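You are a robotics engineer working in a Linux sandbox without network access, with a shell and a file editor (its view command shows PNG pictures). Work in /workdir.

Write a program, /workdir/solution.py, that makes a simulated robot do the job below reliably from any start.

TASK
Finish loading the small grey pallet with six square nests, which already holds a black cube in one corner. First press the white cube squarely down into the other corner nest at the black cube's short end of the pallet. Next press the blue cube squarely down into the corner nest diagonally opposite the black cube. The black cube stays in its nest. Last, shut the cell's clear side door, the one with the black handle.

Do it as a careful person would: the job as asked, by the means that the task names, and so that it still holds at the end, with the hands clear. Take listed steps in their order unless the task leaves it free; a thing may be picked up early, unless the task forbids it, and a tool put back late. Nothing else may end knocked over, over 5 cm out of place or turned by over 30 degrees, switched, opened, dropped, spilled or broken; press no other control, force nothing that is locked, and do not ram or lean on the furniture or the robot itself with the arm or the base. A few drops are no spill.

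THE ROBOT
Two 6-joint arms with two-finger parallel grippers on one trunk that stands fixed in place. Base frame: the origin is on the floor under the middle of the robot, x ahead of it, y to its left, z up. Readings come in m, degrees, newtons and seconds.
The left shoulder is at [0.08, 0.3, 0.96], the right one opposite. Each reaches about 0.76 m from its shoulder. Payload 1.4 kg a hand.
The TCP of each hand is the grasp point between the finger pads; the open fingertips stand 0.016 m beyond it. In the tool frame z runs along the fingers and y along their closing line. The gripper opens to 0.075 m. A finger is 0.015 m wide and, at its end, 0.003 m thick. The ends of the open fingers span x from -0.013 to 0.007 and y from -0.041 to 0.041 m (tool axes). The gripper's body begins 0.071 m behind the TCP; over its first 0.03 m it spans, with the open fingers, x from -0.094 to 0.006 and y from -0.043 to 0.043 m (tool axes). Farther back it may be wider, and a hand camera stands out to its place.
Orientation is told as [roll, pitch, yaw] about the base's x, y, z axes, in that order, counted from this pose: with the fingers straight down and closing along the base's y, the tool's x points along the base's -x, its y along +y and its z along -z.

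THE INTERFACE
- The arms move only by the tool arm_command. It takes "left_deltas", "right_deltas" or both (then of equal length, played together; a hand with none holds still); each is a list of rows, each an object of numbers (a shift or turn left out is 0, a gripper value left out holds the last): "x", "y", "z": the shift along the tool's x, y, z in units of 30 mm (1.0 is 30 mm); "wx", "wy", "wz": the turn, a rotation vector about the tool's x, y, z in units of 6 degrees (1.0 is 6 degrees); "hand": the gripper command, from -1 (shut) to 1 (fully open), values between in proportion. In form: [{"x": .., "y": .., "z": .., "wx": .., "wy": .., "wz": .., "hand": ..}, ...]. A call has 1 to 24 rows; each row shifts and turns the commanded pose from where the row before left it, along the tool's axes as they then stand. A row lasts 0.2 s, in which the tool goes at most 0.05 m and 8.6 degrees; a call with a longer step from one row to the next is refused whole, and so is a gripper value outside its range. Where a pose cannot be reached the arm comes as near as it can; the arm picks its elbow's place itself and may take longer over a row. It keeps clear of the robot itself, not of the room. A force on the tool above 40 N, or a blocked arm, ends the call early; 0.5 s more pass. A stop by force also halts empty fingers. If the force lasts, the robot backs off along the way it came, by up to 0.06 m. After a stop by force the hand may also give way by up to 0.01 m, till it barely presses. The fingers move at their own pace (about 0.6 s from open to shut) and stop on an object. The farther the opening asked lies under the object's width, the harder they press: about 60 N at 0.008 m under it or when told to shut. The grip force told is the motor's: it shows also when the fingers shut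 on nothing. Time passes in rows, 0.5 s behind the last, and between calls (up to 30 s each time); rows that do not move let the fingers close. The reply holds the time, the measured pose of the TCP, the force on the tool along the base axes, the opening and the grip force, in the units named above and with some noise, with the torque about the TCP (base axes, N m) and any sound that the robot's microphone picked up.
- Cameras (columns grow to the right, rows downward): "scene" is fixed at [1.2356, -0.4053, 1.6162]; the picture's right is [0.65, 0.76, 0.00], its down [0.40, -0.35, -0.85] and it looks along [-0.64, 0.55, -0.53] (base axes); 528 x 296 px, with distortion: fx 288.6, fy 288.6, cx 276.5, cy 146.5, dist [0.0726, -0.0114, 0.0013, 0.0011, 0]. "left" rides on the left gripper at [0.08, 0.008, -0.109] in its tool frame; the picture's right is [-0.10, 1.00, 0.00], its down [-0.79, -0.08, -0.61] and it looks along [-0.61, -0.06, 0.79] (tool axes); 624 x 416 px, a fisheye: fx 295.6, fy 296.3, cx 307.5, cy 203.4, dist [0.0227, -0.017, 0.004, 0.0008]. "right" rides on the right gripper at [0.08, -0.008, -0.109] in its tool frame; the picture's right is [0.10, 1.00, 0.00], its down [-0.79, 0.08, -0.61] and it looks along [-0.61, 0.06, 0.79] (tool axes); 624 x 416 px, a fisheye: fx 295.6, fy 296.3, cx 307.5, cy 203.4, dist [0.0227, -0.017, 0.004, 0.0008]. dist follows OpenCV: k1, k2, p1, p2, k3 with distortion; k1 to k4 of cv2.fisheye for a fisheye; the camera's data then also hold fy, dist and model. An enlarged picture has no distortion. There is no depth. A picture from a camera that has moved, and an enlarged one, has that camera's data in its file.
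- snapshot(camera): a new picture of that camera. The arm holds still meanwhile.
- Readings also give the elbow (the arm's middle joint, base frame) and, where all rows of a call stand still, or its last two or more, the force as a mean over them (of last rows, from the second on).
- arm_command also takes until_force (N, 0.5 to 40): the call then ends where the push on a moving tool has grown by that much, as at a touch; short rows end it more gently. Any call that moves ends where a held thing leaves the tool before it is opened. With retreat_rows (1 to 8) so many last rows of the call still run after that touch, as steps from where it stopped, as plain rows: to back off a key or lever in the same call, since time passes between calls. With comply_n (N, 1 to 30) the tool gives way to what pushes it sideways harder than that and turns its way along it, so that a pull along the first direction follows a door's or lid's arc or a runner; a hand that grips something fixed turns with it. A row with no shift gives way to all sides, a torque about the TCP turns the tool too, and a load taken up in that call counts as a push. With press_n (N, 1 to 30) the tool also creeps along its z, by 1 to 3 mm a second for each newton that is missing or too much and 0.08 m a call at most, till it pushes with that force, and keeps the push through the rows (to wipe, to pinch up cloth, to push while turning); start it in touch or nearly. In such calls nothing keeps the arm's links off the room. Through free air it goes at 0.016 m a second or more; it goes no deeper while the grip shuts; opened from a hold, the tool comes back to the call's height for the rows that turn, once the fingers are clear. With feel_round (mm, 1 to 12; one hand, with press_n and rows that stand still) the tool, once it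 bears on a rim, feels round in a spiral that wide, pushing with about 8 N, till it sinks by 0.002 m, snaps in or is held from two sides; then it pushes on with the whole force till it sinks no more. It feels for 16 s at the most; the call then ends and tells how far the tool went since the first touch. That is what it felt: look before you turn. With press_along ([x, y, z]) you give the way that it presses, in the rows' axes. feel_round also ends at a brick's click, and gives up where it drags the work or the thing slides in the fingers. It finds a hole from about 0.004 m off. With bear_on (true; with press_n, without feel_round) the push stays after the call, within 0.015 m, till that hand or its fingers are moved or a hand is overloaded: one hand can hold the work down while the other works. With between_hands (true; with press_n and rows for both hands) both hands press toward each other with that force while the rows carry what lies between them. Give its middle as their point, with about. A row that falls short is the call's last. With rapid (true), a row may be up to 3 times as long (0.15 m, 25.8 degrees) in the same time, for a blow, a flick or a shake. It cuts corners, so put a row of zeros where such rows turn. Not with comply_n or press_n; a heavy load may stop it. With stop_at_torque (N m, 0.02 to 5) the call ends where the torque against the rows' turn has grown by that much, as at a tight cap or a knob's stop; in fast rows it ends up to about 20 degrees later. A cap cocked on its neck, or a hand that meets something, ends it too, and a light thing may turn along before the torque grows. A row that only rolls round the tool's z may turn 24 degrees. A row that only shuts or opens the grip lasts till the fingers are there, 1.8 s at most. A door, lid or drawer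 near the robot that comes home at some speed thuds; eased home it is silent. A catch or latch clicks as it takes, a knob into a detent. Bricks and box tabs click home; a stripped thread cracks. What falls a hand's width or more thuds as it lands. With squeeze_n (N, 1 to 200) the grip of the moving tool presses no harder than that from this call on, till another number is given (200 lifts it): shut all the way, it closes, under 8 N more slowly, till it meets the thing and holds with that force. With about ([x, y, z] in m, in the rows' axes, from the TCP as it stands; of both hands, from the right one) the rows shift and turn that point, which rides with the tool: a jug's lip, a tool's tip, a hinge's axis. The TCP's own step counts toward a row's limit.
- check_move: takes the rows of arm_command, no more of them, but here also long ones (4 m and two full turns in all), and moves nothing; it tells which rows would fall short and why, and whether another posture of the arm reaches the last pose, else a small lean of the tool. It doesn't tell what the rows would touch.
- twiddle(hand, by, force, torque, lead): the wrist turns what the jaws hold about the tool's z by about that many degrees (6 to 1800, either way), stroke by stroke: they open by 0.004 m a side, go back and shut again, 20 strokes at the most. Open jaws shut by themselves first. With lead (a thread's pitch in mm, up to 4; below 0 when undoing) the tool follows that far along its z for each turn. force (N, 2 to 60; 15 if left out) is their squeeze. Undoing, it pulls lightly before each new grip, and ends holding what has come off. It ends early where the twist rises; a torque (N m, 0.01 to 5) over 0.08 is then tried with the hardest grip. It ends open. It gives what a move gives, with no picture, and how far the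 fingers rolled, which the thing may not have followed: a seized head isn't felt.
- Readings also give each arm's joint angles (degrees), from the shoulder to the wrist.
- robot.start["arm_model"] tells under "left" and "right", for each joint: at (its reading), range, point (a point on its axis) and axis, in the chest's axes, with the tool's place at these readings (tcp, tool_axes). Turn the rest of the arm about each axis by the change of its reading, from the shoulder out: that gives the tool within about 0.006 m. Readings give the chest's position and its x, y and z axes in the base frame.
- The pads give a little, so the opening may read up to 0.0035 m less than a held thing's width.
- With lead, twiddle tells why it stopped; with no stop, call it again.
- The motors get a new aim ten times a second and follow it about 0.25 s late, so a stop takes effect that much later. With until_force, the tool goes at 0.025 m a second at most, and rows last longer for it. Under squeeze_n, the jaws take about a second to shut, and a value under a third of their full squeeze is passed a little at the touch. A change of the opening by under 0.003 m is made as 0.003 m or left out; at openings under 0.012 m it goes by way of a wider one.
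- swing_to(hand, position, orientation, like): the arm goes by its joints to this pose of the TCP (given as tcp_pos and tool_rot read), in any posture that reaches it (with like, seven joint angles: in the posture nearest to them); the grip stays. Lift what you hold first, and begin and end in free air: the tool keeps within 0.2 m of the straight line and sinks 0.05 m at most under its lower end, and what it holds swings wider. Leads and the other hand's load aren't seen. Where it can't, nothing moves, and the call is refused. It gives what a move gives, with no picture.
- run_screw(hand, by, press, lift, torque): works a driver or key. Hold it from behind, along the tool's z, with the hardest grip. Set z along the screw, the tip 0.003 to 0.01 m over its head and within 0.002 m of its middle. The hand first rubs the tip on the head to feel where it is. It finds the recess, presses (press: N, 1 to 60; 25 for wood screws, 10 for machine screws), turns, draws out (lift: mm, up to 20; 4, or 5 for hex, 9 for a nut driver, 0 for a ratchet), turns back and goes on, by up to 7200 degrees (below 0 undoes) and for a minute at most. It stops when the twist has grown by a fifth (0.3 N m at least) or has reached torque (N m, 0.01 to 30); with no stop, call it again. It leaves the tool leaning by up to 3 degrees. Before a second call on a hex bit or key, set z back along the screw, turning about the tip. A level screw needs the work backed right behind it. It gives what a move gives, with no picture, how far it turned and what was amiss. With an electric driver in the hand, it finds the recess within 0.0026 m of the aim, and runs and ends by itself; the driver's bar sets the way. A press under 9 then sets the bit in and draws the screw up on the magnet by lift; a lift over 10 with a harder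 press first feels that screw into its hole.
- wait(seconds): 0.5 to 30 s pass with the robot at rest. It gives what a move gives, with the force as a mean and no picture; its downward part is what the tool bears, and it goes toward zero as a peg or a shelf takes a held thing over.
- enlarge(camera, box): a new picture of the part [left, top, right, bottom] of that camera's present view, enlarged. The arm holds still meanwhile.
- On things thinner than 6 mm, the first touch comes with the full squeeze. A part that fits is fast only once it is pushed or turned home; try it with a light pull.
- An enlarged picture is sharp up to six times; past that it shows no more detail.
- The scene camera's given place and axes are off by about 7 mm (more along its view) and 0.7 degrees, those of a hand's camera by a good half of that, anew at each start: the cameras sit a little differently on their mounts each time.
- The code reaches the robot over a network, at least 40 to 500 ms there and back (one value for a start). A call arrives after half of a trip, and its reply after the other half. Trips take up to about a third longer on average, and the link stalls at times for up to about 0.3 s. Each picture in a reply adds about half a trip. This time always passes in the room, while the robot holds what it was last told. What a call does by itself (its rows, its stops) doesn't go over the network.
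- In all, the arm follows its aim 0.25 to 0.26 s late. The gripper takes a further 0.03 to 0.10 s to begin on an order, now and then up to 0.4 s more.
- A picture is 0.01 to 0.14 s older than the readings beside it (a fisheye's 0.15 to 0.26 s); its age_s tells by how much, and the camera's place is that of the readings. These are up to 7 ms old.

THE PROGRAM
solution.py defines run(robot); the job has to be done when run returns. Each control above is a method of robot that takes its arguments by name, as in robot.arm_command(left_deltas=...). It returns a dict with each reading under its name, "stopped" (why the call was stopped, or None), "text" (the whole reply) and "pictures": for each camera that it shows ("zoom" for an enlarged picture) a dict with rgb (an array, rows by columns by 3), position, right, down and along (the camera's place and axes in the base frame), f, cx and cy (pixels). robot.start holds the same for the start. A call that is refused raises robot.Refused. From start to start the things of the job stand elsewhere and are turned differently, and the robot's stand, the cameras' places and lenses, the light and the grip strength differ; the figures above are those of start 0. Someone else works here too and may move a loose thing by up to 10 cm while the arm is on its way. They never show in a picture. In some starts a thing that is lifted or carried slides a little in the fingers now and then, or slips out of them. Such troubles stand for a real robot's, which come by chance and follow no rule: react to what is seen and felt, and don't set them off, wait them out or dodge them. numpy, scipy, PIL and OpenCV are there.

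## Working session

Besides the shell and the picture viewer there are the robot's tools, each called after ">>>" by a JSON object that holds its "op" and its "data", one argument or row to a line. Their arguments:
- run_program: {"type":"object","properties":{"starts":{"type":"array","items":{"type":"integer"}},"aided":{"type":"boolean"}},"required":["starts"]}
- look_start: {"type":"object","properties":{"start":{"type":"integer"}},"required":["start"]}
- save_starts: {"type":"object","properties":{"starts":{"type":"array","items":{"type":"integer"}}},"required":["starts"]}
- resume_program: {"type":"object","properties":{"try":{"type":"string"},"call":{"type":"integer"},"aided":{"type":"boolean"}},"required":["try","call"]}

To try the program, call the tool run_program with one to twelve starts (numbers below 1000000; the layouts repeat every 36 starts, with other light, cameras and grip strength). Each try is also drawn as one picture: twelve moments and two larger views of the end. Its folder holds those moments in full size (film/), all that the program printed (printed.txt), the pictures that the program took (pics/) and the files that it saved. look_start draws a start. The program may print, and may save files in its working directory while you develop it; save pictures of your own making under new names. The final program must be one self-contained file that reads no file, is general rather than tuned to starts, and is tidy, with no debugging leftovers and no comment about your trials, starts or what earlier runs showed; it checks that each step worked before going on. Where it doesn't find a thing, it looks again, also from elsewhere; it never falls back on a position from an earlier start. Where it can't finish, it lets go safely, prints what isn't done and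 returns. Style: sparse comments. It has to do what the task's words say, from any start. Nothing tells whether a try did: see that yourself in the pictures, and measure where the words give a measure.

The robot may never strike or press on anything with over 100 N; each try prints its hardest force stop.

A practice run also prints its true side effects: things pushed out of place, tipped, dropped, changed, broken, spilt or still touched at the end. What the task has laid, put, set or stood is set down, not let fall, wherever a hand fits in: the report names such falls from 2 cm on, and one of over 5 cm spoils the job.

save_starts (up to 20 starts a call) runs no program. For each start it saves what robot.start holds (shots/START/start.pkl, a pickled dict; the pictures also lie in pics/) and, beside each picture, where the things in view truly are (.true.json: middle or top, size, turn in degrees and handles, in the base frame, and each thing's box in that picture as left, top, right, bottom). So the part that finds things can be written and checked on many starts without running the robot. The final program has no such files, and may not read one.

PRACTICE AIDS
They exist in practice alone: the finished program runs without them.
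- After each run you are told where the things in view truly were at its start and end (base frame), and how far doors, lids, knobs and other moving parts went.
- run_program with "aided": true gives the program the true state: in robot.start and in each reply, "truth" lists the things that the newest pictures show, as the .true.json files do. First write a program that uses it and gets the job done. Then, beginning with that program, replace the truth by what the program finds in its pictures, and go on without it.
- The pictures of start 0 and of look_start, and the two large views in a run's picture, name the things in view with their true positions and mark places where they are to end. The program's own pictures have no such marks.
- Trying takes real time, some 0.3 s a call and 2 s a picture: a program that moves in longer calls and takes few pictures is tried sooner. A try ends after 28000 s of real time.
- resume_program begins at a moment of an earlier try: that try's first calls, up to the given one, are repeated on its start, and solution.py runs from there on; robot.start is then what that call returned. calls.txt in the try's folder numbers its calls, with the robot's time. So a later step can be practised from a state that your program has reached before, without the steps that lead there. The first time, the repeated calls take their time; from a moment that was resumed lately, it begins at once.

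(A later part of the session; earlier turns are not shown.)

```bash
cd /workdir && cat src/a_geometry.py src/b_vision.py
```

```text
"""Load the white and the blue cube into the pallet, then shut the guard door.

The things are found by fitting their edges to the pictures. Each picture of the pallet also tells
where the hand truly is, so all fine moves are made relative to what the hand's camera sees.
"""
import collections
import functools
import itertools

import cv2
import numpy as np
from scipy.ndimage import gaussian_filter1d
from scipy.spatial.transform import Rotation

EX, EY, EZ = np.eye(3)
TABLE = 0.88
CUBE, BEVEL, BORE = 0.025, 0.001, 0.0035
PALLET = np.array([0.130, 0.088, 0.012])
NEST, NEST_PITCH, NEST_FLOOR = 0.0274, 0.042, 0.005
OPEN = 0.075


def unit(v):
    v = np.asarray(v, float)
    return v / (np.linalg.norm(v, axis=-1, keepdims=True) + 1e-12)


def turn(rotvec):
    return Rotation.from_rotvec(rotvec).as_matrix()


def rot(axis, degrees):
    (x, y, z), angle = axis, np.radians(degrees)
    K = np.array([[0, -z, y], [z, 0, -x], [-y, x, 0]])
    return np.eye(3) + np.sin(angle) * K + (1 - np.cos(angle)) * K @ K


def rotvec(R):
    return Rotation.from_matrix(R).as_rotvec()


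def wrap(angle, period=360):
    return (angle + period / 2) % period - period / 2


def heading(v):
    return np.degrees(np.arctan2(v[1], v[0]))


class Pose:
    def __init__(self, p=(0, 0, 0), R=None):
        self.p = np.array(p, float)
        self.R = np.eye(3) if R is None else R

    def __matmul__(self, other):
        return Pose(self(other.p), self.R @ other.R)

    def __call__(self, points):
        return np.asarray(points) @ self.R.T + self.p

    def inverse(self):
        return Pose(-self.R.T @ self.p, self.R.T)

    def shifted(self, by):
        return Pose(self.p + by, self.R)

    def turned(self, R, about):
        return Pose(about + R @ (self.p - about), R @ self.R)

    def apart(self, other):
        """Distance in m and angle in degrees."""
        return np.linalg.norm(self.p - other.p), np.degrees(np.linalg.norm(rotvec(self.R.T @ other.R)))

    @property
    def yaw(self):
        return heading(self.R[:, 0])


def flat(p, yaw):
    return Pose(p, rot(EZ, yaw))


def hand_axes(azimuth, lean, roll=0):
    """Fingers leaning away from the vertical toward the azimuth, closing level."""
    return rot(EZ, azimuth) @ rot(EY, -lean) @ np.diag([-1.0, 1.0, -1.0]) @ rot(EZ, roll)


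class Box:
    def __init__(self, frame, low, high):
        low, high = np.array(low, float), np.array(high, float)
        self.to_local = (frame @ Pose((low + high) / 2)).inverse()
        self.half = (high - low) / 2

    def distance(self, points):
        d = np.abs(self.to_local(points)) - self.half
        return np.linalg.norm(np.maximum(d, 0), axis=-1) + np.minimum(d.max(axis=-1), 0)

    def hides(self, eye, points, grow=0.0):
        start = self.to_local(eye)
        way = self.to_local(points) - start + 1e-12
        a, b = (-self.half - grow - start) / way, (self.half + grow - start) / way
        enter, leave = np.minimum(a, b).max(axis=-1), np.maximum(a, b).min(axis=-1)
        return (enter < leave) & (enter < 1) & (leave > 0)


# ---------------------------------------------------------------- pictures and edge fitting

def camera_pose(picture):
    axes = np.array([picture['right'], picture['down'], picture['along']], float).T
    return Pose(picture['position'], Rotation.from_matrix(axes).as_matrix())


class View:
    """A picture and the pose of its camera."""

    def __init__(self, picture):
        self.data, self.pose = picture, camera_pose(picture)
        self.rgb = picture['rgb'].astype(np.float32)
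        self.grey = self.rgb.mean(axis=2)
        self.level = float(np.percentile(self.grey, 80)) + 1
        self.grey /= self.level
        self.white = np.median((self.rgb / (self.grey[..., None] + 1e-3))[self.grey > 0.6][::7], axis=0)
        grain = self.grey - cv2.GaussianBlur(self.grey, (0, 0), 1.5)
        self.faint = 0.003 + 0.6 * float(np.median(np.abs(grain)))
        self.hidden = np.zeros(self.grey.shape, np.uint8)
        self.fields = {}

    def project(self, points):
        c = self.data
        x, y, z = np.moveaxis((np.asarray(points) - self.pose.p) @ self.pose.R, -1, 0)
        k = c.get('dist')
        if c.get('model') == 'fisheye':
            r = np.hypot(x, y) + 1e-12
            t = np.arctan2(r, z)
            t2 = t * t
            s = t * (1 + t2 * (k[0] + t2 * (k[1] + t2 * (k[2] + t2 * k[3])))) / r
            a, b = x * s, y * s
        else:
            z = np.maximum(z, 1e-4)
            a, b = x / z, y / z
            if k is not None:
                r2 = np.minimum(a * a + b * b, 2.5)
                s = 1 + r2 * (k[0] + r2 * (k[1] + r2 * k[4]))
                a, b = (a * s + 2 * k[2] * a * b + k[3] * (r2 + 2 * a * a),
                        b * s + 2 * k[3] * a * b + k[2] * (r2 + 2 * b * b))
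        return np.stack([c['f'] * a + c['cx'], c.get('fy', c['f']) * b + c['cy']], axis=-1)

    def jacobian(self, points):
        uv = self.project(points)
        return np.stack([(self.project(points + 1e-5 * e) - uv) / 1e-5 for e in np.eye(3)], axis=-1)

    def scale(self, point):
        """Pixels per metre at this point."""
        return np.linalg.svd(self.jacobian(np.asarray(point)))[1].mean()

    def shows(self, uv, border=3):
        h, w = self.grey.shape
        inside = (uv[..., 0] > border) & (uv[..., 0] < w - 1 - border)
        inside &= (uv[..., 1] > border) & (uv[..., 1] < h - 1 - border)
        return inside & (nearest(self.hidden, uv) == 0)

    def field(self, blur):
        if blur not in self.fields:
            self.fields[blur] = edge_field(self.grey, self.faint, blur)
        return self.fields[blur]

    def colour(self, points):
        uv = self.project(points)
        uv = uv[self.shows(uv, 1)]
        return np.median(nearest(self.rgb, uv), axis=0) if len(uv) else None


def nearest(image, uv):
    h, w = image.shape[:2]
    return image[np.clip(uv[..., 1] + 0.5, 0, h - 1).astype(int), np.clip(uv[..., 0] + 0.5, 0, w - 1).astype(int)]


def sample(image, uv):
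    grid = np.clip(uv, -1e4, 1e4).reshape(len(uv), -1, 2).astype(np.float32)
    values = cv2.remap(image, grid, None, cv2.INTER_LINEAR, borderMode=cv2.BORDER_REPLICATE)
    return values.reshape(uv.shape[:-1] + image.shape[2:])


def edge_field(grey, faint, blur):
    """Edge directions, with sign (channels 0, 1) and without (2, 3), all but freed of contrast."""
    smooth = cv2.GaussianBlur(grey, (0, 0), max(0.8, 0.7 * blur))
    gx, gy = cv2.Sobel(smooth, cv2.CV_32F, 1, 0) / 8, cv2.Sobel(smooth, cv2.CV_32F, 0, 1) / 8
    size = np.hypot(gx, gy) + 1e-9
    c, s = gx / size, gy / size
    sharp = size - cv2.morphologyEx(size, cv2.MORPH_OPEN, np.ones((2 * int(2.5 + blur) + 1,) * 2, np.uint8))
    weight = sharp ** 2 / (sharp ** 2 + (2.2 * faint / max(1.0, 0.7 * blur)) ** 2)
    field = np.dstack([c, s, c * c - s * s, 2 * c * s]) * weight[..., None]
    return cv2.GaussianBlur(field.astype(np.float32), (0, 0), 0.7 * blur)


class Edges:
    """Points on edges, their directions and, where it is known, the way to the brighter side."""

    def __init__(self):
        self.point, self.along, self.bright = np.zeros((3, 0, 3))

    def add(self, point, along, bright=(0, 0, 0)):
        self.point = np.vstack([self.point, point])
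        self.along = np.vstack([self.along, np.broadcast_to(along, point.shape)])
        self.bright = np.vstack([self.bright, np.broadcast_to(bright, point.shape)])

    def line(self, a, b, count, bright=(0, 0, 0)):
        a, b = np.asarray(a, float), np.asarray(b, float)
        self.add(a + (np.arange(count)[:, None] + 0.5) / count * (b - a), unit(b - a), bright)

    def placed(self, pose, keep=slice(None)):
        out = Edges()
        out.add(pose(self.point[keep]), self.along[keep] @ pose.R.T, self.bright[keep] @ pose.R.T)
        return out

    def in_picture(self, view):
        """Pixels, normals (toward the brighter side) and whether that side is known."""
        J = view.jacobian(self.point)
        tangent = unit(np.einsum('nij,nj->ni', J, self.along))
        normal = tangent[:, ::-1] * [1, -1]
        side = np.einsum('ni,nij,nj->n', normal, J, self.bright)
        return view.project(self.point), normal * np.where(side < 0, -1, 1)[:, None], side != 0


def unhidden(view, points, others, border=3):
    keep = view.shows(view.project(points), border)
    for other in others:
        for box in other.screens():
            keep &= ~box.hides(view.pose.p, points, other.halo)
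    return keep


def seen_edges(view, thing, others=()):
    edges = thing.edges(thing.pose.inverse()(view.pose.p)).placed(thing.pose)
    return edges.placed(Pose(), unhidden(view, edges.point, [t for t in others if t is not thing]))


def agreement(view, uv, normal, signed, blur):
    """How well edges at uv[..., point, :] match the picture, from -1 to 1."""
    f = nearest(view.field(blur), uv)
    c, s = normal[..., 0], normal[..., 1]
    match = np.where(signed, f[..., 0] * c + f[..., 1] * s, f[..., 2] * (c * c - s * s) + f[..., 3] * 2 * c * s)
    return (match * view.shows(uv, 1)).mean(axis=-1)


def find_edges(view, uv, normal, signed, reach, length):
    """Offset along each normal of the likeliest edge, and its strength."""
    steps = np.arange(-np.ceil(reach) - 4, np.ceil(reach) + 4.1, 0.5)
    tangent = normal[:, ::-1] * [1, -1]
    grid = (uv[:, None, None] + steps[:, None, None] * normal[:, None, None]
            + np.linspace(-length, length, 7)[:, None] * tangent[:, None, None])
    slope = 2 * gaussian_filter1d(sample(view.grey, grid).mean(axis=2), 2.0, axis=1, order=1)
    slope = np.where(signed[:, None], slope, np.abs(slope))
    peak = (slope >= np.roll(slope, 1, 1)) & (slope > np.roll(slope, -1, 1)) & (np.abs(steps) <= reach)
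    peak &= slope - np.maximum(np.minimum(np.roll(slope, 7, 1), np.roll(slope, -7, 1)), 0) > view.faint
    merit = np.where(peak, np.sqrt(np.abs(slope)) * np.exp(-(steps / reach) ** 2), 0)
    rows, i = np.arange(len(uv)), np.clip(merit.argmax(axis=1), 1, len(steps) - 2)
    before, top, after = slope[rows, i - 1], slope[rows, i], slope[rows, i + 1]
    fine = 0.25 * (before - after) / np.minimum(before - 2 * top + after, -1e-9)
    return steps[i] + np.clip(fine, -0.25, 0.25), np.where(merit.max(axis=1) > 0, top, 0)


class Freedom:
    """Lets the pose of a thing or a view shift (m) and turn (degrees) by about so much in a fit."""

    def __init__(self, owner, shift, spin, about=None, axes=None):
        self.owner, self.start = owner, owner.pose
        self.sigma = np.concatenate([np.broadcast_to(shift, 3), np.radians(np.broadcast_to(spin, 3))])
        self.about = owner.pose.p if about is None else about
        self.axes = np.eye(3) if axes is None else axes
        self.x = np.zeros(6)

    def step(self, dx):
        self.x += dx
        d = self.x * self.sigma
        self.owner.pose = self.start.turned(turn(self.axes @ d[3:]), self.about).shifted(self.axes @ d[:3])

    def effect(self, points, pull):
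        centre = self.about + self.axes @ (self.x * self.sigma)[:3]
        return np.hstack([pull @ self.axes, np.cross(points - centre, pull) @ self.axes]) * self.sigma


def solve(view, things, freedoms, local, target, normal, weight, noise):
    """Moves the free poses so that the things' edge points fall on their targets."""
    index = np.concatenate([np.full(len(p), i) for i, p in enumerate(local)])
    for _ in range(4):
        points = np.vstack([t.pose(p) for t, p in zip(things, local)])
        miss = np.einsum('ni,ni->n', target - view.project(points), normal)
        pull = np.einsum('ni,nij->nj', normal, view.jacobian(points))
        A = np.hstack([f.effect(points, pull) * (-1 if f.owner is view else (index == things.index(f.owner))[:, None])
                       for f in freedoms])
        w = weight / (1 + (miss / noise) ** 2) ** 2 / (2 * noise) ** 2
        x = np.concatenate([f.x for f in freedoms])
        dx = np.linalg.solve(A.T @ (A * w[:, None]) + np.eye(len(x)), A.T @ (w * miss) - x)
        for i, f in enumerate(freedoms):
            f.step(dx[6 * i:6 * i + 6])


def fit(view, things, freedoms, reach, others=()):
    """Fits the free poses to the picture; returns for each thing the share of its edges that were found."""
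    others = list(things) + list(others)
    scale = view.scale(things[0].pose.p)
    length, close = np.clip(0.0012 * scale, 1.5, 6), np.clip(0.0003 * scale, 0.8, 2.0)
    reaches = np.geomspace(max(reach, 2 * close), 2 * close, 4)
    for reach in list(reaches) + [None]:
        edges = [seen_edges(view, t, others) for t in things]
        if sum(len(e.point) for e in edges) < 12:
            return [0.0] * len(things)
        uv, normal, signed = (np.concatenate(a) for a in zip(*(e.in_picture(view) for e in edges)))
        offset, strength = find_edges(view, uv, normal, signed, reach or 2 * close, length)
        if reach:
            local = [t.pose.inverse()(e.point) for t, e in zip(things, edges)]
            solve(view, things, freedoms, local, uv + offset[:, None] * normal, normal,
                  strength / (strength + 3 * view.faint), 0.45 * reach)
    found = np.split((strength > 0) & (np.abs(offset) < close), np.cumsum([len(e.point) for e in edges])[:-1])
    return [f.sum() / max(len(f), t.enough) for f, t in zip(found, things)]


def snap_to(view, things, freedom, span, blur, spins=(0,), scales=(1,), others=()):
    """Slides the things' outline over the picture and moves the free pose to the best match."""
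    edges = [seen_edges(view, t, list(things) + list(others)) for t in things]
    if sum(len(e.point) for e in edges) < 12:
        return 0.0
    uv, normal, signed = (np.concatenate(a) for a in zip(*(e.in_picture(view) for e in edges)))
    steps = np.arange(-(span // blur), span // blur + 1) * blur
    shifts = np.stack(np.meshgrid(steps, steps), axis=-1).reshape(-1, 1, 2)
    middle, some, best = uv.mean(axis=0), slice(None, None, 1 + len(uv) // 120), (-2, uv, normal)
    for spin, scale in itertools.product(spins, scales):
        R = rot(EZ, spin)[:2, :2]
        outline, turned = middle + scale * (uv - middle) @ R.T, normal @ R.T
        score = agreement(view, outline[some] + shifts, turned[some], signed[some], blur)
        if score.max() > best[0]:
            best = score.max(), outline + shifts[score.argmax()], turned
    local = [t.pose.inverse()(e.point) for t, e in zip(things, edges)]
    for noise in (200, 4):
        solve(view, things, [freedom], local, best[1], best[2], np.full(len(uv), noise ** 2 / 3), noise)
    return best[0]


def search_plane(view, outline, middle, radius, yaws, grain, count):
    """The best poses for a level outline within the radius round a point; the outline has its own height."""
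    steps = np.arange(-radius, radius + grain / 2, grain)
    x, y = np.meshgrid(middle[0] + steps, middle[1] + steps)
    level = np.dstack([x, y, np.full(x.shape, middle[2] + outline.point[0, 2])])
    uv, pixels = view.project(level), grain * view.scale(middle)
    smooth = cv2.GaussianBlur(view.grey, (0, 0), np.clip(0.4 * pixels, 0.3, 3))
    field = edge_field(sample(smooth, uv), view.faint * min(1.0, pixels), 1.3) * view.shows(uv)[..., None]
    half = int(np.linalg.norm(outline.point[:, :2], axis=1).max() / grain) + 1
    signed, scores = np.any(outline.bright != 0, axis=1), []
    for yaw in yaws:
        edges = outline.placed(flat((0, 0, 0), yaw))
        c, s = np.where(signed[:, None], edges.bright, np.cross(EZ, edges.along)).T[:2]
        column, row = np.round(edges.point[:, :2] / grain).astype(int).T + half
        score = np.zeros(x.shape, np.float32)
        for k, weight in enumerate([c * signed, s * signed, (c * c - s * s) * ~signed, 2 * c * s * ~signed]):
            if weight.any():
                kernel = np.zeros((2 * half + 1,) * 2, np.float32)
                np.add.at(kernel, (row, column), weight / len(weight))
                score += cv2.filter2D(field[..., k].astype(np.float32), -1, kernel, borderType=cv2.BORDER_CONSTANT)
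        scores.append(score)
    best, which, poses = np.max(scores, axis=0), np.argmax(scores, axis=0), []
    for _ in range(count):
        at = np.unravel_index(best.argmax(), best.shape)
        poses.append(flat((x[at], y[at], middle[2]), yaws[which[at]]))
        best[np.hypot(x - x[at], y - y[at]) < 0.012] = -1
    return poses
```

```bash
cd /workdir && cat src/c_things.py src/d_arm.py
```

```text
# ---------------------------------------------------------------- the things

CUBE_SKIN = np.array([p for p in itertools.product((-0.5, 0, 0.5), repeat=3) if any(p)]) * CUBE
CUBE_FOOT = np.array(list(itertools.product((-0.5, 0.5), (-0.5, 0.5), [-0.5]))) * CUBE


class Cube:
    enough, halo, bore_points = 30, 0.001, 10
    faces = [side * axis for axis in np.eye(3) for side in (1, -1)]

    def __init__(self, name, pose=None):
        self.name, self.pose = name, pose

    def boxes(self):
        return [Box(self.pose, [-CUBE / 2] * 3, [CUBE / 2] * 3)]

    screens = boxes

    def top(self):
        out = Edges()
        for n in (EX, -EX, EY, -EY):
            middle, way = (n + EZ) * CUBE / 2, np.cross(EZ, n) * 0.011
            out.line(middle - way, middle + way, 7, -n * (self.name == 'white'))
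        self.add_bore(out, EZ)
        return out

    def add_bore(self, edges, n):
        angle, a = np.linspace(0, 2 * np.pi, self.bore_points, endpoint=False)[:, None], np.roll(n, 1)
        radial = np.cos(angle) * a + np.sin(angle) * np.cross(n, a)
        edges.add(n * CUBE / 2 + BORE * radial, np.cross(n, radial), radial)

    def has_colour(self, view, others):
        """Whether the faces turned to the camera look like this cube's."""
        eye, spots = self.pose.inverse()(view.pose.p), []
        for n in (n for n in self.faces if unit(eye - n * CUBE / 2) @ n > 0.2):
            a = np.roll(n, 1)
            spots += [n * CUBE / 2 + i * a + j * np.cross(n, a) for i in (-0.007, 0.007) for j in (-0.007, 0.007)]
        spots = self.pose(np.array(spots))
        colour = view.colour(spots[unhidden(view, spots, [t for t in others if t is not self])])
        if colour is None:
            return False
        red, green, blue = colour / view.white
        note('    colour', self.name, np.round([red, green, blue], 2))  #dev
        if blue > 1.6 * red + 0.02 and blue > 1.15 * green:
            return self.name == 'blue'
        return {'white': green > 0.4, 'black': green < 0.52, 'blue': False}[self.name]

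    def edges(self, eye):
        out, dark = Edges(), self.name != 'white'
        facing = [unit(eye - n * CUBE / 2) @ n for n in self.faces]
        for (n, fn), (m, fm) in itertools.combinations(zip(self.faces, facing), 2):
            if n @ m != 0 or max(fn, fm) < 0.05:
                continue
            way, middle = np.cross(n, m), (n + m) * (CUBE / 2 - BEVEL)
            across = np.cross(way, unit(eye - middle))
            outward = unit(n + m) if min(fn, fm) > 0 else unit(across) * np.sign(across @ (n + m))
            if min(fn, fm) <= 0 or abs(self.pose.R[2] @ (n - m)) > 0.6:
                middle = middle + BEVEL * outward
                out.line(middle - 0.0105 * way, middle + 0.0105 * way, int(8.5 * np.linalg.norm(across)),
                         outward * (dark and min(fn, fm) <= 0))
        return self.bores(eye, out)

    def bores(self, eye, out):
        for n in self.faces:
            if unit(eye - n * CUBE / 2) @ n > 0.3:
                self.add_bore(out, n)
        return out


class Bores(Cube):
    """Only the holes in a cube's faces, which nothing behind the cube can mimic."""
    enough, bore_points = 12, 18

    def edges(self, eye):
        return self.bores(eye, Edges())


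class Pallet:
    enough, halo = 80, -0.0005
    nests = [np.array([a * NEST_PITCH, b * NEST_PITCH, 0]) for a in (-1, 0, 1) for b in (-0.5, 0.5)]

    def __init__(self, pose=None):
        self.pose = pose

    def boxes(self):
        return [Box(self.pose, PALLET * [-0.5, -0.5, 0], PALLET * [0.5, 0.5, 1])]

    screens = boxes

    @classmethod
    def rims(cls, count):
        out = Edges()
        for nest, n in itertools.product(cls.nests, (EX, -EX, EY, -EY)):
            middle, way = nest + n * NEST / 2 + PALLET * EZ, np.cross(EZ, n) * 0.011
            out.line(middle - way, middle + way, count, n)
        return out

    def edges(self, eye):
        out = self.rims(5)
        for n in (EX, -EX, EY, -EY):
            way = np.cross(EZ, n) * (PALLET / 2 - 0.006)
            foot, count = n * PALLET / 2, int(np.linalg.norm(way) / 0.0035)
            facing = unit(eye - foot) @ n
            if abs(facing - 0.06) > 0.06:
                out.line(foot + PALLET * EZ - way, foot + PALLET * EZ + way, count, -n * (facing > 0))
            if facing > 0.12:
                out.line(foot - way, foot + way, count // 2, n)
        return out

    def seat(self, corner):
        """The pose of a cube that is home in a corner nest, given by its two signs."""
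        return self.pose @ Pose([corner[0] * NEST_PITCH, corner[1] * NEST_PITCH / 2, NEST_FLOOR + CUBE / 2])


class Cell:
    """The bench and its guard, from the foot of the door post: x along the front, y into the cell."""
    enough, halo = 50, 0.002
    LEFT, FRONT, SEAM, POST = -0.0247, -0.271, 0.0278, (-0.015, 0.015, 0.030)

    def __init__(self, pose=None):
        self.pose = pose

    def screens(self):
        return [Box(self.pose, (self.POST[0], 0, 0), (*self.POST[1:], 0.9))]

    def boxes(self):
        return self.screens() + [Box(self.pose, (self.LEFT, self.FRONT, -0.8), (1, 0.8, 0)),
                                 Box(self.pose, (0.07, 0.055, 0), (1, 0.8, 0.35)),
                                 Box(self.pose, (-0.02, -0.04, 0.26), (0.05, 0.03, 0.38))]

    def margin(self, point):
        """How far a point lies within the bench's edges."""
        x, y, _ = self.pose.inverse()(point)
        return min(x - self.LEFT, y - self.FRONT)

    @classmethod
    def outline(cls):
        out = Edges()
        out.line((cls.LEFT, -0.24, 0), (cls.LEFT, -0.02, 0), 40)
        out.line((0.03, cls.SEAM, 0), (0.30, cls.SEAM, 0), 40)
        out.line((0.0, cls.FRONT, 0), (0.25, cls.FRONT, 0), 16)
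        return out

    def edges(self, eye):
        out = self.outline()
        corners = np.array([(x, y, 0) for x in self.POST[:2] for y in (0, self.POST[2])])
        bearing = wrap(np.array([heading(c - eye) for c in corners]) - heading(-eye))
        for corner in corners[[bearing.argmin(), bearing.argmax()]]:
            out.line(corner + 0.01 * EZ, corner + 0.22 * EZ, 25)
        return out


class Door:
    """The side door, from its hinge: it lies along -y and shuts toward +x."""
    enough, halo = 25, 0.002
    HINGE, WIDTH, BAR, BAR_RADIUS = (0, 0.770, 0), 0.735, np.array([-0.043, -0.692, 0.32]), 0.0065

    def __init__(self, cell, angle):
        self.cell, self.pose = cell, cell.pose @ flat(self.HINGE, -angle)

    @property
    def angle(self):
        return wrap(self.cell.pose.yaw - self.pose.yaw)

    def bar(self, count):
        return self.pose(self.BAR + np.linspace(-0.055, 0.055, count)[:, None] * EZ)

    def screens(self):
        return [Box(self.pose, (-0.007, -self.WIDTH, -0.03), (0.007, 0.02 - self.WIDTH, 0.8))]

    def boxes(self):
        return [Box(self.pose, (-0.007, -self.WIDTH, -0.03), (0.007, 0, 0.8)),
                Box(self.pose, self.BAR - [0.008, 0.008, 0.075], self.BAR + [0.04, 0.008, 0.075])]

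    def edges(self, eye):
        out = Edges()
        bars = [(self.BAR - 0.052 * EZ, self.BAR + 0.052 * EZ, 18)]
        bars += [(self.BAR + [0.014, 0, z], self.BAR + [0.032, 0, z], 4) for z in (-0.065, 0.065)]
        for (a, b, count), side in itertools.product(bars, (1, -1)):
            outward = side * unit(np.cross(b - a, eye - a))
            out.line(a + self.BAR_RADIUS * outward, b + self.BAR_RADIUS * outward, count, outward)
        return out


class Fingers:
    """The outline that the fingers show to the hand's camera."""
    enough, halo = 50, 0
    inner = np.array([(-0.0100, 0.014), (-0.0173, 0.006), (-0.0266, -0.008), (-0.0439, -0.034)])
    outer = np.array([(0.0023, 0.014), (0.0067, -0.0115), (0.0114, -0.022), (0.0217, -0.047)])
    face, tip = 0.0065, 0.0158
    # along the finger, its far edge, its thickness
    sections = np.array([(0.0165, -0.009, 0.0028), (0.006, -0.0178, 0.004), (-0.0115, -0.0295, 0.007),
                         (-0.025, -0.0385, 0.013), (-0.04, -0.049, 0.0195), (-0.054, -0.07, 0.025),
                         (-0.066, -0.095, 0.025)])

    def __init__(self, pose, width):
        self.pose, self.width = pose, width

    def screens(self):
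        return []

    def edges(self, eye):
        out, half = Edges(), self.width / 2
        for side in (1, -1):
            inner = [(x, side * half, z) for x, z in self.inner]
            outer = [(self.face, side * (half + t), z) for t, z in self.outer]
            for line, bright in ((inner, -side * EY), (outer, side * EY)):
                for a, b in zip(line, line[1:]):
                    out.line(a, b, int(np.linalg.norm(np.subtract(a, b)) / 0.003), bright)
            out.line([self.face, side * (half + 0.0007), self.tip], [self.face, side * (half + 0.0023), self.tip], 2, EZ)
        return out

    def mask(self, view):
        """Marks the fingers and the gripper's body as hidden."""
        parts = [[(x, side * (self.width / 2 + y), z) for z, back, t in pair for x in (back, 0.007) for y in (0, t)]
                 for pair in zip(self.sections, self.sections[1:]) for side in (1, -1)]
        parts += [list(itertools.product((-0.094, 0.007), (y, y + 0.02), (-0.060, -0.105)))
                  for y in np.arange(-0.05, 0.04, 0.02)]
        for part in parts:
            uv = np.clip(view.project(self.pose(np.array(part))), -9000, 9000)
            cv2.fillConvexPoly(view.hidden, cv2.convexHull(np.round(uv).astype(np.int32)), 1)
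        grow = 2 * int(1.5 + 0.0004 * view.scale(self.pose.p)) + 1
        view.hidden = cv2.dilate(view.hidden, np.ones((grow, grow), np.uint8))


# ---------------------------------------------------------------- the arms

class Trouble(Exception):
    """A step did not work."""


class Arm:
    """One arm. Its true pose is the read one with an error on each joint and a shift, learnt from pictures."""
    UPPER, FORE, WRIST, BEND = 0.264, np.hypot(0.245, 0.06), 0.074, np.degrees(np.arctan2(0.06, 0.245))
    TCP = np.array([0.0441, 0, 0.1663])
    LOW, HIGH = np.array([[-100, -80, 19, -85, -80, -112], [100, 110, 165, 85, 80, 112]])
    SAG, PLAY = np.array([[0, 0, -0.15, 0, 0, 0], [0.2, 0.85, 0.4, 0.25, 0.35, 0.25]])
    SWING, DOWN = np.array([[0.7, 0, 0, 0, 0.7, 0.7], [1, 1, 1, -1, 1, 1]])
    PITCH = np.array([False, True, True, True, False, False])
    STIFFNESS = np.array([1.8, 1.8, 1.8, 0.5, 0.2, 0.2])

    def __init__(self, robot, side):
        self.robot, self.side = robot, side
        self.take_reading(robot.start)
        self.base = np.array(robot.start['chest position']) + [0.06, 0.3 if side == 'left' else -0.3, 0]
        self.rest = Pose(self.base + [0.23, 0.05 * np.sign(self.base[1]), 0.07], hand_axes(0, 25))
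        self.aim, self.trim, self.load, self.mishaps = self.read, np.zeros(6), None, []
        self.error, self.learnt_at, self.aim_lost, self.clicked = np.zeros(9), None, False, False
        self.doubt = np.diag([0.6, 1.5, 2, 4, 2, 2.5, 0.01, 0.01, 0.01]) ** 2
        self.eye = self.mount = self.read.inverse() @ camera_pose(robot.start['pictures'][side])

    def take_reading(self, reply):
        R = Rotation.from_euler('xyz', reply[self.side + '_tool_rot'], degrees=True).as_matrix()
        self.read = Pose(reply[self.side + '_tcp_pos'], R @ hand_axes(0, 0))
        self.width, self.posture = reply[self.side + '_gripper_width'], reply[self.side + '_joint angles']
        self.force = np.array(reply[self.side + '_wrist_force'])  #dev

    @property
    def q(self):
        return self.angles(self.read)

    @property
    def pose(self):
        return self.true(self.q)

    def links(self, q):
        """Shoulder, elbow and the two wrist joints."""
        pitch = np.radians([90, q[1], q[1] + q[2] - self.BEND, q[1] + q[2] + q[3]])
        ways = np.stack([np.sin(pitch), np.zeros(4), np.cos(pitch)], axis=1) @ rot(EZ, q[0]).T
        return self.base + np.cumsum(ways * np.array([0.02, self.UPPER, self.FORE, self.WRIST])[:, None], axis=0)

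    def tool(self, q):
        R = rot(EZ, q[0]) @ rot(EY, q[1] + q[2] + q[3]) @ rot(EX, -q[4]) @ rot(EZ, q[5])
        return Pose(self.links(q)[3] + R @ self.TCP, R)

    def angles(self, tool):
        """The inverse of tool; where the arm is too short, the elbow is straight."""
        wrist = tool.p - tool.R @ self.TCP - self.base
        out = unit(wrist * [1, 1, 0])
        side, z = np.array([-out[1], out[0], 0]), tool.R[:, 2]
        ahead = unit(z - side * (z @ side))
        a, b = (wrist - self.WRIST * ahead) @ out - 0.02, wrist[2] - self.WRIST * ahead[2]
        cosine = (a * a + b * b - self.UPPER ** 2 - self.FORE ** 2) / (2 * self.UPPER * self.FORE)
        elbow = np.arccos(min(1.0, max(-1.0, cosine)))
        shoulder = np.arctan2(a, b) - np.arctan2(self.FORE * np.sin(elbow), self.UPPER + self.FORE * np.cos(elbow))
        elbow += np.radians(self.BEND)
        x = ahead[2] * out - (ahead @ out) * EZ
        return wrap(np.degrees([np.arctan2(out[1], out[0]), shoulder, elbow,
                                np.arctan2(ahead @ out, ahead[2]) - shoulder - elbow,
                                np.arcsin(z @ side), np.arctan2(-x @ tool.R[:, 1], x @ tool.R[:, 0])]))

    def true(self, q):
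        return self.tool(q + self.error[:6]).shifted(self.error[6:])

    def joints(self, pose):
        """The readings at a true pose, or None if it is out of reach."""
        true = self.angles(pose.shifted(-self.error[6:]))
        q = true - self.error[:6]
        return q if np.all((q > self.LOW) & (q < self.HIGH)) and true[2] > self.LOW[2] else None

    def needs(self, pose):
        q = self.joints(pose)
        if q is None:
            raise Trouble('a place is out of reach')
        return q

    def spare_reach(self, q):
        return (self.UPPER + self.FORE) * (1 - np.cos(np.radians(q[2] + min(self.error[2], 0) - self.BEND) / 2))

    def raised(self, pose, rise, back=0.0):
        """The pose lifted and drawn in toward the shoulder, by more than asked where reach demands it."""
        inward = unit((self.base - pose.p) * [1, 1, 0])
        for more in np.arange(0, 0.15, 0.002):
            lifted = pose.shifted(rise * EZ + (back + more) * inward)
            q = self.joints(lifted)
            if q is not None and self.spare_reach(q) > 0.003:
                return lifted
        return pose.shifted(rise * EZ)

    def levers(self, q):
        """How the TCP shifts and turns for a degree of each joint."""
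        now, nudged = self.true(q), [self.true(q + 0.01 * e) for e in np.eye(6)]
        return np.array([np.concatenate([t.p - now.p, rotvec(t.R @ now.R.T)]) for t in nudged]).T / 0.01

    def forecast(self):
        """How the error acts on the pose, and how uncertain it has become since it was last seen."""
        way = 0.3 if self.learnt_at is None else np.linalg.norm(self.read.p - self.learnt_at)
        drift = np.array([0.05 + 0.6 * way] * 6 + [0.001 + 0.008 * way] * 3)
        return np.hstack([self.levers(self.q), np.eye(6, 3)]), self.doubt + np.diag(drift ** 2)

    def spread(self):
        """The likely error of the pose in m and degrees."""
        H, doubt = self.forecast()
        sigma = np.sqrt(np.diag(H @ doubt @ H.T))
        return min(sigma[:3].max() + 0.001, 0.012), min(np.degrees(sigma[3:].max()) + 0.3, 4)

    def learn(self, true):
        H, doubt = self.forecast()
        gain = doubt @ H.T @ np.linalg.inv(H @ doubt @ H.T + 1e-9 * np.eye(6))
        for _ in range(4):
            self.error = self.error + gain @ np.concatenate([true.p - self.pose.p, rotvec(true.R @ self.pose.R.T)])
        self.doubt, self.learnt_at = doubt - gain @ H @ doubt, self.read.p

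    def send(self, aims, opening=None):
        rows = []
        for aim in aims:
            step = self.aim.inverse() @ aim
            values = np.concatenate([step.p / 0.03, np.degrees(rotvec(step.R)) / 6])
            rows.append(dict(zip(('x', 'y', 'z', 'wx', 'wy', 'wz'), map(float, values))))
            self.aim = aim
        if opening is not None:
            rows[0]['hand'] = float(np.clip(2 * opening / OPEN - 1, -1, 1))
        for i in range(0, len(rows), 24):
            reply = self.robot.arm_command(**{self.side + '_deltas': rows[i:i + 24]})
            self.take_reading(reply)
            LOG.append((self.side, self.angles(self.aim), self.q, reply, i + 24 >= len(rows)))  #dev
            self.clicked |= 'click' in reply['text']
            if reply['stopped']:
                self.aim, self.aim_lost = self.read, True
                raise Trouble('the %s arm was stopped: %s' % (self.side, reply['stopped']))

    def regain_aim(self):
        """After a stop the commanded pose is known only roughly; this sets it anew."""
        if self.aim_lost:
            self.aim = self.read
            angles = Rotation.from_matrix(self.aim.R @ hand_axes(0, 0).T).as_euler('xyz', degrees=True)
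            self.take_reading(self.robot.swing_to(hand=self.side, position=self.aim.p.tolist(),
                                                  orientation=angles.tolist(), like=list(self.posture)))
            self.aim_lost = False

    def drive(self, stops, pace):
        """Moves the aim through these joint angles, by at most pace metres a row, pausing at each."""
        aims, start = [], self.angles(self.aim)
        for q in np.maximum(stops, np.where(np.arange(6) == 2, self.BEND + 2, -180)):
            distance, angle = self.tool(start).apart(self.tool(q))
            count = int(max(distance / pace, max(angle, *np.abs(q - start) / 2) / min(5, 300 * pace))) + 1
            aims += aims[-1:] + [self.tool(start + (q - start) * (i + 1) / count) for i in range(count)]
            start = q
        self.send(aims + aims[-1:] * 2)

    def go(self, poses, pace=0.02, force=np.zeros(3)):
        """Goes through the poses, aiming past each by what the joints' friction swallows."""
        stops, last = [], self.q
        for q in map(self.needs, poses):
            stops.append(q + self.SAG + np.clip(q - last, -self.PLAY, self.PLAY) + self.lead(force))
            last = q
        self.drive(stops, pace)

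    def land(self, pose, gain=0.5):
        """Comes down on the pose from the same side each time, so that the joints' play repeats."""
        q, top = self.needs(pose), self.needs(self.raised(pose, 0.011))
        lead = self.PLAY * self.DOWN
        above, beside = top + self.SAG + self.trim + lead, top + self.SAG + self.trim - lead
        up = [np.where(self.PITCH, beside, self.angles(self.aim))] * bool(self.pose.p[2] < pose.p[2] + 0.008)
        self.drive(up + [beside - self.SWING, np.where(self.PITCH, beside, above), above + q - top], 0.008)
        self.check_descent(pose)
        if np.abs(q - self.q).max() < 3:
            self.trim += gain * (q - self.q)
            self.trim /= max(1.0, np.abs(self.trim).max() / 1.5)

    def sink(self, depth):
        """Goes on down from a landing without reversing a joint."""
        goal = self.pose.shifted(-depth * EZ)
        self.drive([self.angles(self.aim) + (self.needs(goal) - self.q) * self.PITCH], 0.003)
        self.check_descent(goal)

    def check_descent(self, goal):
        if self.pose.p[2] > goal.p[2] + 0.009:
            raise Trouble('the %s hand is held up on its way down' % self.side)

    def lead(self, force):
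        """How far past its place each joint must aim to give this force."""
        return np.degrees(force @ self.levers(self.q)[:3]) / self.STIFFNESS

    def bear(self, force):
        """Loads the joints where they stand, so that the fingers push on what they touch with this force."""
        lead = self.lead(force)
        self.drive([self.q + self.SAG + lead + np.clip(lead, -0.6 * self.PLAY, 0.6 * self.PLAY)], 0.006)

    def grip(self, opening):
        self.send([self.aim], opening)

    def open_to(self, opening):
        if abs(self.width - opening) > 0.003:
            self.grip(opening)

    def holds(self):
        return 0.019 < self.width < 0.037

    def check_load(self):
        if not self.holds():
            raise Trouble('the %s cube is not in the fingers' % self.load.cube.name)

    def view_of(self, picture):
        view = View(picture)
        view.pose = self.pose @ self.eye
        Fingers(self.pose, self.width).mask(view)
        return view

    def picture(self):
        picture = self.robot.snapshot(camera=self.side)['pictures'][self.side]
        self.read = camera_pose(picture) @ self.mount.inverse()
        return picture

    def close_up(self, view, point, radius):
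        return self.view_of(enlarge(self.robot, self.side, view, point, radius))

    def calibrate(self, picture):
        """Finds where the camera truly sits on the hand, from the fingers' outline."""
        view, fingers, found = View(picture), Fingers(Pose(), self.width), []
        for ahead in np.arange(-0.02, 0.021, 0.004):
            view.pose = self.mount @ Pose(ahead * EZ)
            snap_to(view, [fingers], Freedom(view, 0.01 * LEVEL, 0, axes=self.mount.R), 36, 2)
            share = fit(view, [fingers], [Freedom(view, 0.004, 0.35)], 6)[0]
            found.append((share, view.pose))
        share, eye = max(found, key=lambda f: f[0])
        note('calibrate', self.side, share, mm((self.mount.inverse() @ eye).p), deg((self.mount.inverse() @ eye).R), np.round([f[0] for f in found], 1))  #dev
        if share > 0.7:
            self.eye = eye
        return share > 0.7


def enlarge(robot, camera, view, point, radius):
    size = np.array(view.grey.shape[::-1])
    half = np.clip(radius * view.scale(point), size[1] / 10, size[1] / 2 - 1)
    middle = np.clip(view.project(point), half, size - 1 - half)
    box = [int(a) for a in (*(middle - half), *(middle + half))]
    return robot.enlarge(camera=camera, box=box)['pictures']['zoom']
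```

```bash
cd /workdir && cat src/e_world.py
```

```text
# ---------------------------------------------------------------- keeping track of the things

LEVEL, UPRIGHT = np.array([1.0, 1.0, 0.0]), EZ


class World:
    """Where the things are. The pallet is the landmark by which the hands find their own place."""

    def __init__(self, robot):
        self.robot = robot
        self.pallet, self.cell, self.door = Pallet(), Cell(), None
        self.cubes = {name: Cube(name) for name in ('white', 'blue', 'black')}
        self.corners, self.seated, self.homes = {}, set(), []

    def known(self):
        things = [self.pallet, self.cell, self.door, *self.cubes.values()]
        return [t for t in things if t is not None and t.pose is not None]

    def boxes(self, without=()):
        return [box for thing in self.known() if thing not in without for box in thing.boxes()]

    def seat(self, cube):
        return self.pallet.seat(self.corners[cube.name])

    def pallet_set(self):
        return [self.pallet] + [self.cubes[name] for name in sorted(self.seated)]

    def put_pallet(self, pose):
        if self.pallet.pose is not None:
            pose = flat(pose.p, self.pallet.pose.yaw + wrap(pose.yaw - self.pallet.pose.yaw, 180))
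        for name in self.seated:
            self.cubes[name].pose = pose @ self.pallet.pose.inverse() @ self.cubes[name].pose
        self.pallet.pose = pose

    def note_home(self):
        """Keeps the places where the pallet may have been put by someone else."""
        self.homes = [home for home in self.homes if home.apart(self.pallet.pose)[0] < 0.05] + [self.pallet.pose]

    def search_pallet(self, view, middle, radius, height_doubt=0.0):
        """The pallet's pose, up to half a turn, or None."""
        trial, found = Pallet(), []
        grain = np.clip(1 / view.scale(middle), 0.0015, 0.0025)
        for pose in search_plane(view, Pallet.rims(6), middle, radius, np.arange(0, 180, 4.0), grain, 8):
            trial.pose = pose
            freedom = Freedom(trial, (0.005, 0.005, height_doubt), 3 * UPRIGHT)
            found.append((fit(view, [trial], [freedom], 0.004 * view.scale(pose.p))[0], trial.pose))
        share, pose = max(found, key=lambda f: f[0])
        note('search pallet', np.round([f[0] for f in found], 2), mm(pose.p), pose.yaw)  #dev
        return flat((*pose.p[:2], TABLE), pose.yaw) if share > 0.6 else None

    def spot_pallet(self):
        """Looks for the pallet with the scene camera; tells whether it was found."""
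        view = View(self.robot.snapshot(camera='scene')['pictures']['scene'])
        middle, tried = np.array([0.62, -0.05, TABLE]), []
        for guess in search_plane(view, Pallet.rims(6), middle, 0.42, np.arange(0, 180, 4.0), 0.0025, 20):
            if len(tried) < 5 and all(np.linalg.norm(guess.p - p) > 0.06 for p in tried):
                tried.append(guess.p)
                pose = self.search_pallet(View(enlarge(self.robot, 'scene', view, guess.p, 0.13)), guess.p, 0.15, 0.004)
                if pose is not None:
                    self.put_pallet(pose)
                    self.note_home()
                    return True
        return False

    def follow_pallet(self, view):
        """Finds the pallet anew, first near where it should be."""
        trial, scale = Pallet(self.pallet.pose), view.scale(self.pallet.pose.p)
        others = [thing for thing in self.known() if thing is not self.pallet]
        freedom = Freedom(trial, (0.005, 0.005, 0.001), 5 * UPRIGHT)
        snap_to(view, [trial], freedom, 0.008 * scale, max(1, round(0.0012 * scale)), others=others)
        share = fit(view, [trial], [freedom], 0.004 * scale, others)[0]
        note('follow pallet %.2f' % share, mm(trial.pose.p - self.pallet.pose.p), trial.pose.yaw - self.pallet.pose.yaw)  #dev
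        if share > 0.7:
            pose = flat((*trial.pose.p[:2], TABLE), trial.pose.yaw)
        else:
            pose = self.search_pallet(view, self.pallet.pose.p, 0.22, 0.002)
        if pose is not None:
            self.put_pallet(pose)
        return pose is not None

    def lock(self, arm, view, things):
        """Learns from these landmarks where the hand truly is. None if the first of them isn't in view."""
        others = self.known()
        if len(seen_edges(view, things[0], others).point) < things[0].enough:
            return None
        start, (shift, spin), scale = view.pose, arm.spread(), view.scale(self.pallet.pose.p)
        freedom = Freedom(view, shift, spin, arm.pose.p)
        steps = np.arange(-2, 3) if spin > 2 else np.arange(-1, 2)
        span = 3 * shift * scale + 2.5 * np.radians(spin) * view.data['f']
        snap_to(view, things, freedom, span, max(1, round(0.0012 * scale)), 0.75 * spin * steps,
                1 + 4 * shift * steps, others)
        share = fit(view, things, [freedom], max(3.0, 0.003 * scale), others)[0]
        true = view.pose @ arm.eye.inverse()
        distance, angle = true.apart(arm.pose)
        note('  lock %.2f' % share, 'd', mm(true.p - arm.pose.p), deg(true.R @ arm.pose.R.T), 'spread', mm(shift), round(spin, 1))  #dev
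        if share < 0.55 or distance > 0.004 + 3 * shift or angle > 1 + 3 * spin:
            view.pose = start
            return False
        arm.learn(true)
        return True

    def look(self, arm):
        """A view from the hand, and whether it is tied to the pallet. Follows the pallet if that was moved."""
        view = arm.view_of(arm.picture())
        if self.pallet.pose is None:
            pose = self.search_pallet(view, arm.pose.p * LEVEL + TABLE * EZ, 0.35, 0.01)
            if pose is None:
                return view, None
            self.put_pallet(pose)
            self.note_home()
        if arm.load:
            arm.load.follow(arm)
        locked = self.lock(arm, view, self.pallet_set())
        if locked is False and (arm.learnt_at is not None or not self.corners) and self.follow_pallet(view):
            self.note_home()
            locked = self.lock(arm, view, self.pallet_set())
        if arm.load:
            arm.load.follow(arm)
        return view, locked

    def find_black(self, view):
        """Finds the black cube's corner, and from it the corners of the other two."""
        found = []
        for corner in itertools.product((1, -1), repeat=2):
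            cube = Cube('black', self.pallet.seat(corner))
            share = fit(view, [cube], [Freedom(cube, 0.001 * LEVEL, 2 * UPRIGHT)], 2, [self.pallet])[0]
            found.append((share * cube.has_colour(view, [self.pallet]), corner, cube))
        share, (end, side), cube = max(found, key=lambda f: f[0])
        note('black', np.round([f[0] for f in found], 2))  #dev
        if share > 0.45:
            self.cubes['black'].pose = cube.pose
            self.corners = {'black': (end, side), 'white': (end, -side), 'blue': (-end, -side)}
            self.seated.add('black')

    def find_cell(self, view):
        def match(cell):
            edges = seen_edges(view, cell, self.pallet_set())
            return agreement(view, *edges.in_picture(view), 3) if len(edges.point) > Cell.enough else 0

        guesses = search_plane(view, Cell.outline(), self.pallet.pose.p, 0.42, np.arange(-110, 40, 2.0), 0.003, 8)
        cells = [Cell(pose @ Pose(slide * EX)) for pose in guesses for slide in np.arange(-0.3, 0.3, 0.004)]
        cells = [cell for cell in cells if cell.margin(self.pallet.pose.p) > 0.03]
        found = [(0, None)]
        for cell in sorted(cells, key=match)[-8:]:
            freedom = Freedom(cell, 0.004 * LEVEL, 1.5 * UPRIGHT)
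            found.append((fit(view, [cell], [freedom], 5, self.pallet_set())[0], cell.pose))
        share, pose = max(found, key=lambda f: f[0])
        note('cell', np.round([f[0] for f in found], 2), pose and mm(pose.p), pose and pose.yaw)  #dev
        if share > 0.72:
            self.cell.pose = pose

    def find_door(self, view):
        """Finds the door by its black handle."""
        scores = []
        for angle in np.arange(-2, 45, 0.2):
            door = Door(self.cell, angle)
            edges, handle = seen_edges(view, door), view.colour(door.bar(9))
            if len(edges.point) >= Door.enough and handle is not None and handle.mean() < 0.35 * view.level:
                scores.append((agreement(view, *edges.in_picture(view), 2), angle))
        score, angle = max(scores, default=(0, 0))
        door = Door(self.cell, angle)
        found = score > 0.4 and fit(view, [door], [Freedom(door, 0.003, 2 * UPRIGHT)], 5)[0] > 0.5
        note('door', np.round([score, angle], 2), float(found), door.angle, view.colour(door.bar(9)), view.level)  #dev
        if found:
            self.door = door
        return found

    def fit_cube(self, view, cube, shift, spin, span=0.0, least=0.5):
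        """Refines a cube's pose; keeps the old one if the cube isn't there."""
        start, scale, others = cube.pose, view.scale(cube.pose.p), self.known()
        freedom = Freedom(cube, shift, spin)
        if span:
            snap_to(view, [cube], freedom, span * scale, max(1, round(0.0006 * scale)),
                    scales=1 + np.arange(-1, 2) * 4 * span, others=others)
        share = fit(view, [cube], [freedom], max(3.0, 0.002 * scale), others)[0]
        note('  fit', cube.name, '%.2f' % share, mm(cube.pose.p - start.p), deg(cube.pose.R @ start.R.T))  #dev
        if share < least:
            cube.pose = start
            return 0.0
        return share

    def search_cube(self, view, cube, middle, radius):
        """Finds a cube anywhere on the bench or the pallet."""
        start, found = cube.pose, [(0, None)]
        middle, rivals = np.array([*middle[:2], TABLE + CUBE / 2]), [c for c in self.pallet_set()[1:] if c is not cube]
        for guess in search_plane(view, cube.top(), middle, radius, np.arange(0, 90, 10.0), 0.0012, 12):
            for cube.pose, tilt in self.stances(guess, view.pose.p):
                if cube.has_colour(view, self.known()):
                    share = self.fit_cube(view, cube, (0.005, 0.005, 0.002), (tilt, tilt, 8))
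                    if all(np.linalg.norm(cube.pose.p - other.pose.p) > 0.015 for other in rivals):
                        found.append((share * cube.has_colour(view, self.known()) - 0.01 * tilt, cube.pose))
        share, pose = max(found, key=lambda f: f[0])
        cube.pose = pose if share > 0.53 else start
        return share > 0.53

    def stances(self, guess, eye):
        """How a cube seen at this place of the bench may truly stand, with the doubt in its tilt."""
        ray, pallet = guess(CUBE / 2 * EZ) - eye, self.pallet.boxes()[0]
        stances = [(guess, 0.5)] * bool(pallet.distance(guess.p) > 0.008)
        for height, tilt in ((NEST_FLOOR, 0), (PALLET[2], 0), (0.009, 15), (0.007, 28)):
            for axis in guess.R.T[:2] if tilt else [EX]:
                for R in [rot(axis, tilt), rot(axis, -tilt)][:1 + bool(tilt)]:
                    pose = guess.turned(R, guess(CUBE / 2 * EZ)).shifted(ray * height / ray[2])
                    stances += [(pose, 2 + tilt / 4)] * bool(pallet.distance(pose.p) < 0.02)
        return stances

    def take_stock(self, view):
        """Finds what is still missing in a view that is tied to the pallet; tells whether the cell is known."""
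        if not self.corners:
            self.find_black(view)
        self.find_cell(view)
        for cube in self.cubes.values() if self.corners else ():
            if cube.name in self.seated and self.fit_cube(view, cube, 0.0006 * LEVEL, 2 * UPRIGHT):
                continue
            if self.search_cube(view, cube, self.pallet.pose.p, 0.3):
                self.settle(cube)
            elif cube.name in self.seated:
                self.seated.remove(cube.name)
                cube.pose = None
        return bool(self.corners) and self.cell.pose is not None

    def on_pallet(self, cube):
        return self.pallet.boxes()[0].distance(cube.pose.p) < CUBE * 0.7

    def settle(self, cube):
        """Notes whether a cube just seen is home, and stands it level if it is on the bench."""
        self.seated.discard(cube.name)
        if not self.on_pallet(cube):
            cube.pose = flat((*cube.pose.p[:2], TABLE + CUBE / 2), cube.pose.yaw)
            return
        miss = self.seat(cube).inverse() @ cube.pose
        note('  seat', cube.name, mm(miss.p), deg(miss.R))  #dev
        if np.abs(miss.p).max() < 0.0028 and miss.R[2, 2] > np.cos(np.radians(6)):
            cube.pose = self.seat(cube) @ flat(np.clip(miss.p, -0.0012, 0.0012) * LEVEL, miss.yaw)
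            self.seated.add(cube.name)

    def measure(self, arm, cube, closely=True):
        """Updates a standing cube from the hand's view; away from the pallet, the cube is the hand's landmark."""
        view, locked = self.look(arm)
        known, shift = cube.pose, arm.spread()[0]
        height, tilt = (0.003, 5) if self.on_pallet(cube) else (0.001 if locked else shift, 0.5)
        doubt = (0.004, 0.004, height), (tilt, tilt, 5)
        if not self.fit_cube(view, cube, *doubt, span=0.005 + 2 * shift, least=0.5 if self.on_pallet(cube) else 0.38):
            self.seated.discard(cube.name)
            if not self.search_cube(view, cube, cube.pose.p, 0.14):
                cube.pose = None
                raise Trouble('the %s cube is not where it was' % cube.name)
        if closely:
            self.fit_cube(arm.close_up(view, cube.pose.p, 0.03), cube, *doubt)
        seen = cube.pose
        if not (locked or self.on_pallet(cube)) and seen.apart(known)[0] < 0.003 + 2 * shift:
            cube.pose = Pose(known.p, seen.R)
        self.settle(cube)
        if not locked:
            arm.learn(arm.pose.shifted(cube.pose.p - seen.p))

    def measure_load(self, arm, closely=False):
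        """Sees how the held cube sits in the fingers; tells whether the view is tied to the pallet."""
        arm.check_load()
        view, locked = self.look(arm)
        cube = arm.load.cube
        bores = Bores(cube.name, cube.pose)
        share = fit(view, [bores], [Freedom(bores, 0.0006, 0)], 3)[0]
        note('  bores %.2f' % share, mm(bores.pose.p - cube.pose.p))  #dev
        if closely or share < 0.7 or bores.pose.apart(cube.pose)[0] > 0.0005:
            self.fit_load(arm, arm.close_up(view, cube.pose.p, 0.04))
        return locked

    def fit_load(self, arm, view):
        """Finds the held cube anew. It is taken to have tipped only where that fits better than a slide."""
        cube, held = arm.load.cube, arm.load.cube.pose
        share = self.fit_cube(view, cube, 0.003, (0.7, 0.7, 2), span=0.009, least=0.55)
        found, slide = [(share, cube.pose)], abs(cube.pose.p[2] - held.p[2]) if share else 1.0
        if share < 0.85 and slide > 0.001 and held.p[2] > TABLE + CUBE / 2 + 0.003:
            for tip in (-9, 9, -18, 18, -28, 28):
                cube.pose = Pose(held.p, rot(arm.pose.R[:, 1], tip) @ held.R)
                share = self.fit_cube(view, cube, 0.003, (3, 3, 2), span=0.009, least=0.55)
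                if share and abs(cube.pose.p[2] - held.p[2]) < slide:
                    found.append((share - 0.1 - 0.004 * abs(tip), cube.pose))
        share, cube.pose = max(found, key=lambda f: f[0])
        if not share:
            raise Trouble('the %s cube is not seen in the fingers' % cube.name)
        arm.load.grip = cube.pose.inverse() @ arm.pose


class Load:
    """A cube in a hand: grip is the hand's pose as seen from the cube, whose x axis points away from the hand."""

    def __init__(self, cube, arm):
        hand = cube.pose.inverse() @ arm.pose
        across = unit(hand.R[:, 1] * LEVEL)
        self.cube, self.origin = cube, cube.pose @ flat(across * (across @ hand.p), heading(across) - 90)
        self.grip = self.origin.inverse() @ arm.pose
        self.follow(arm)

    def follow(self, arm):
        self.cube.pose = arm.pose @ self.grip.inverse()
```

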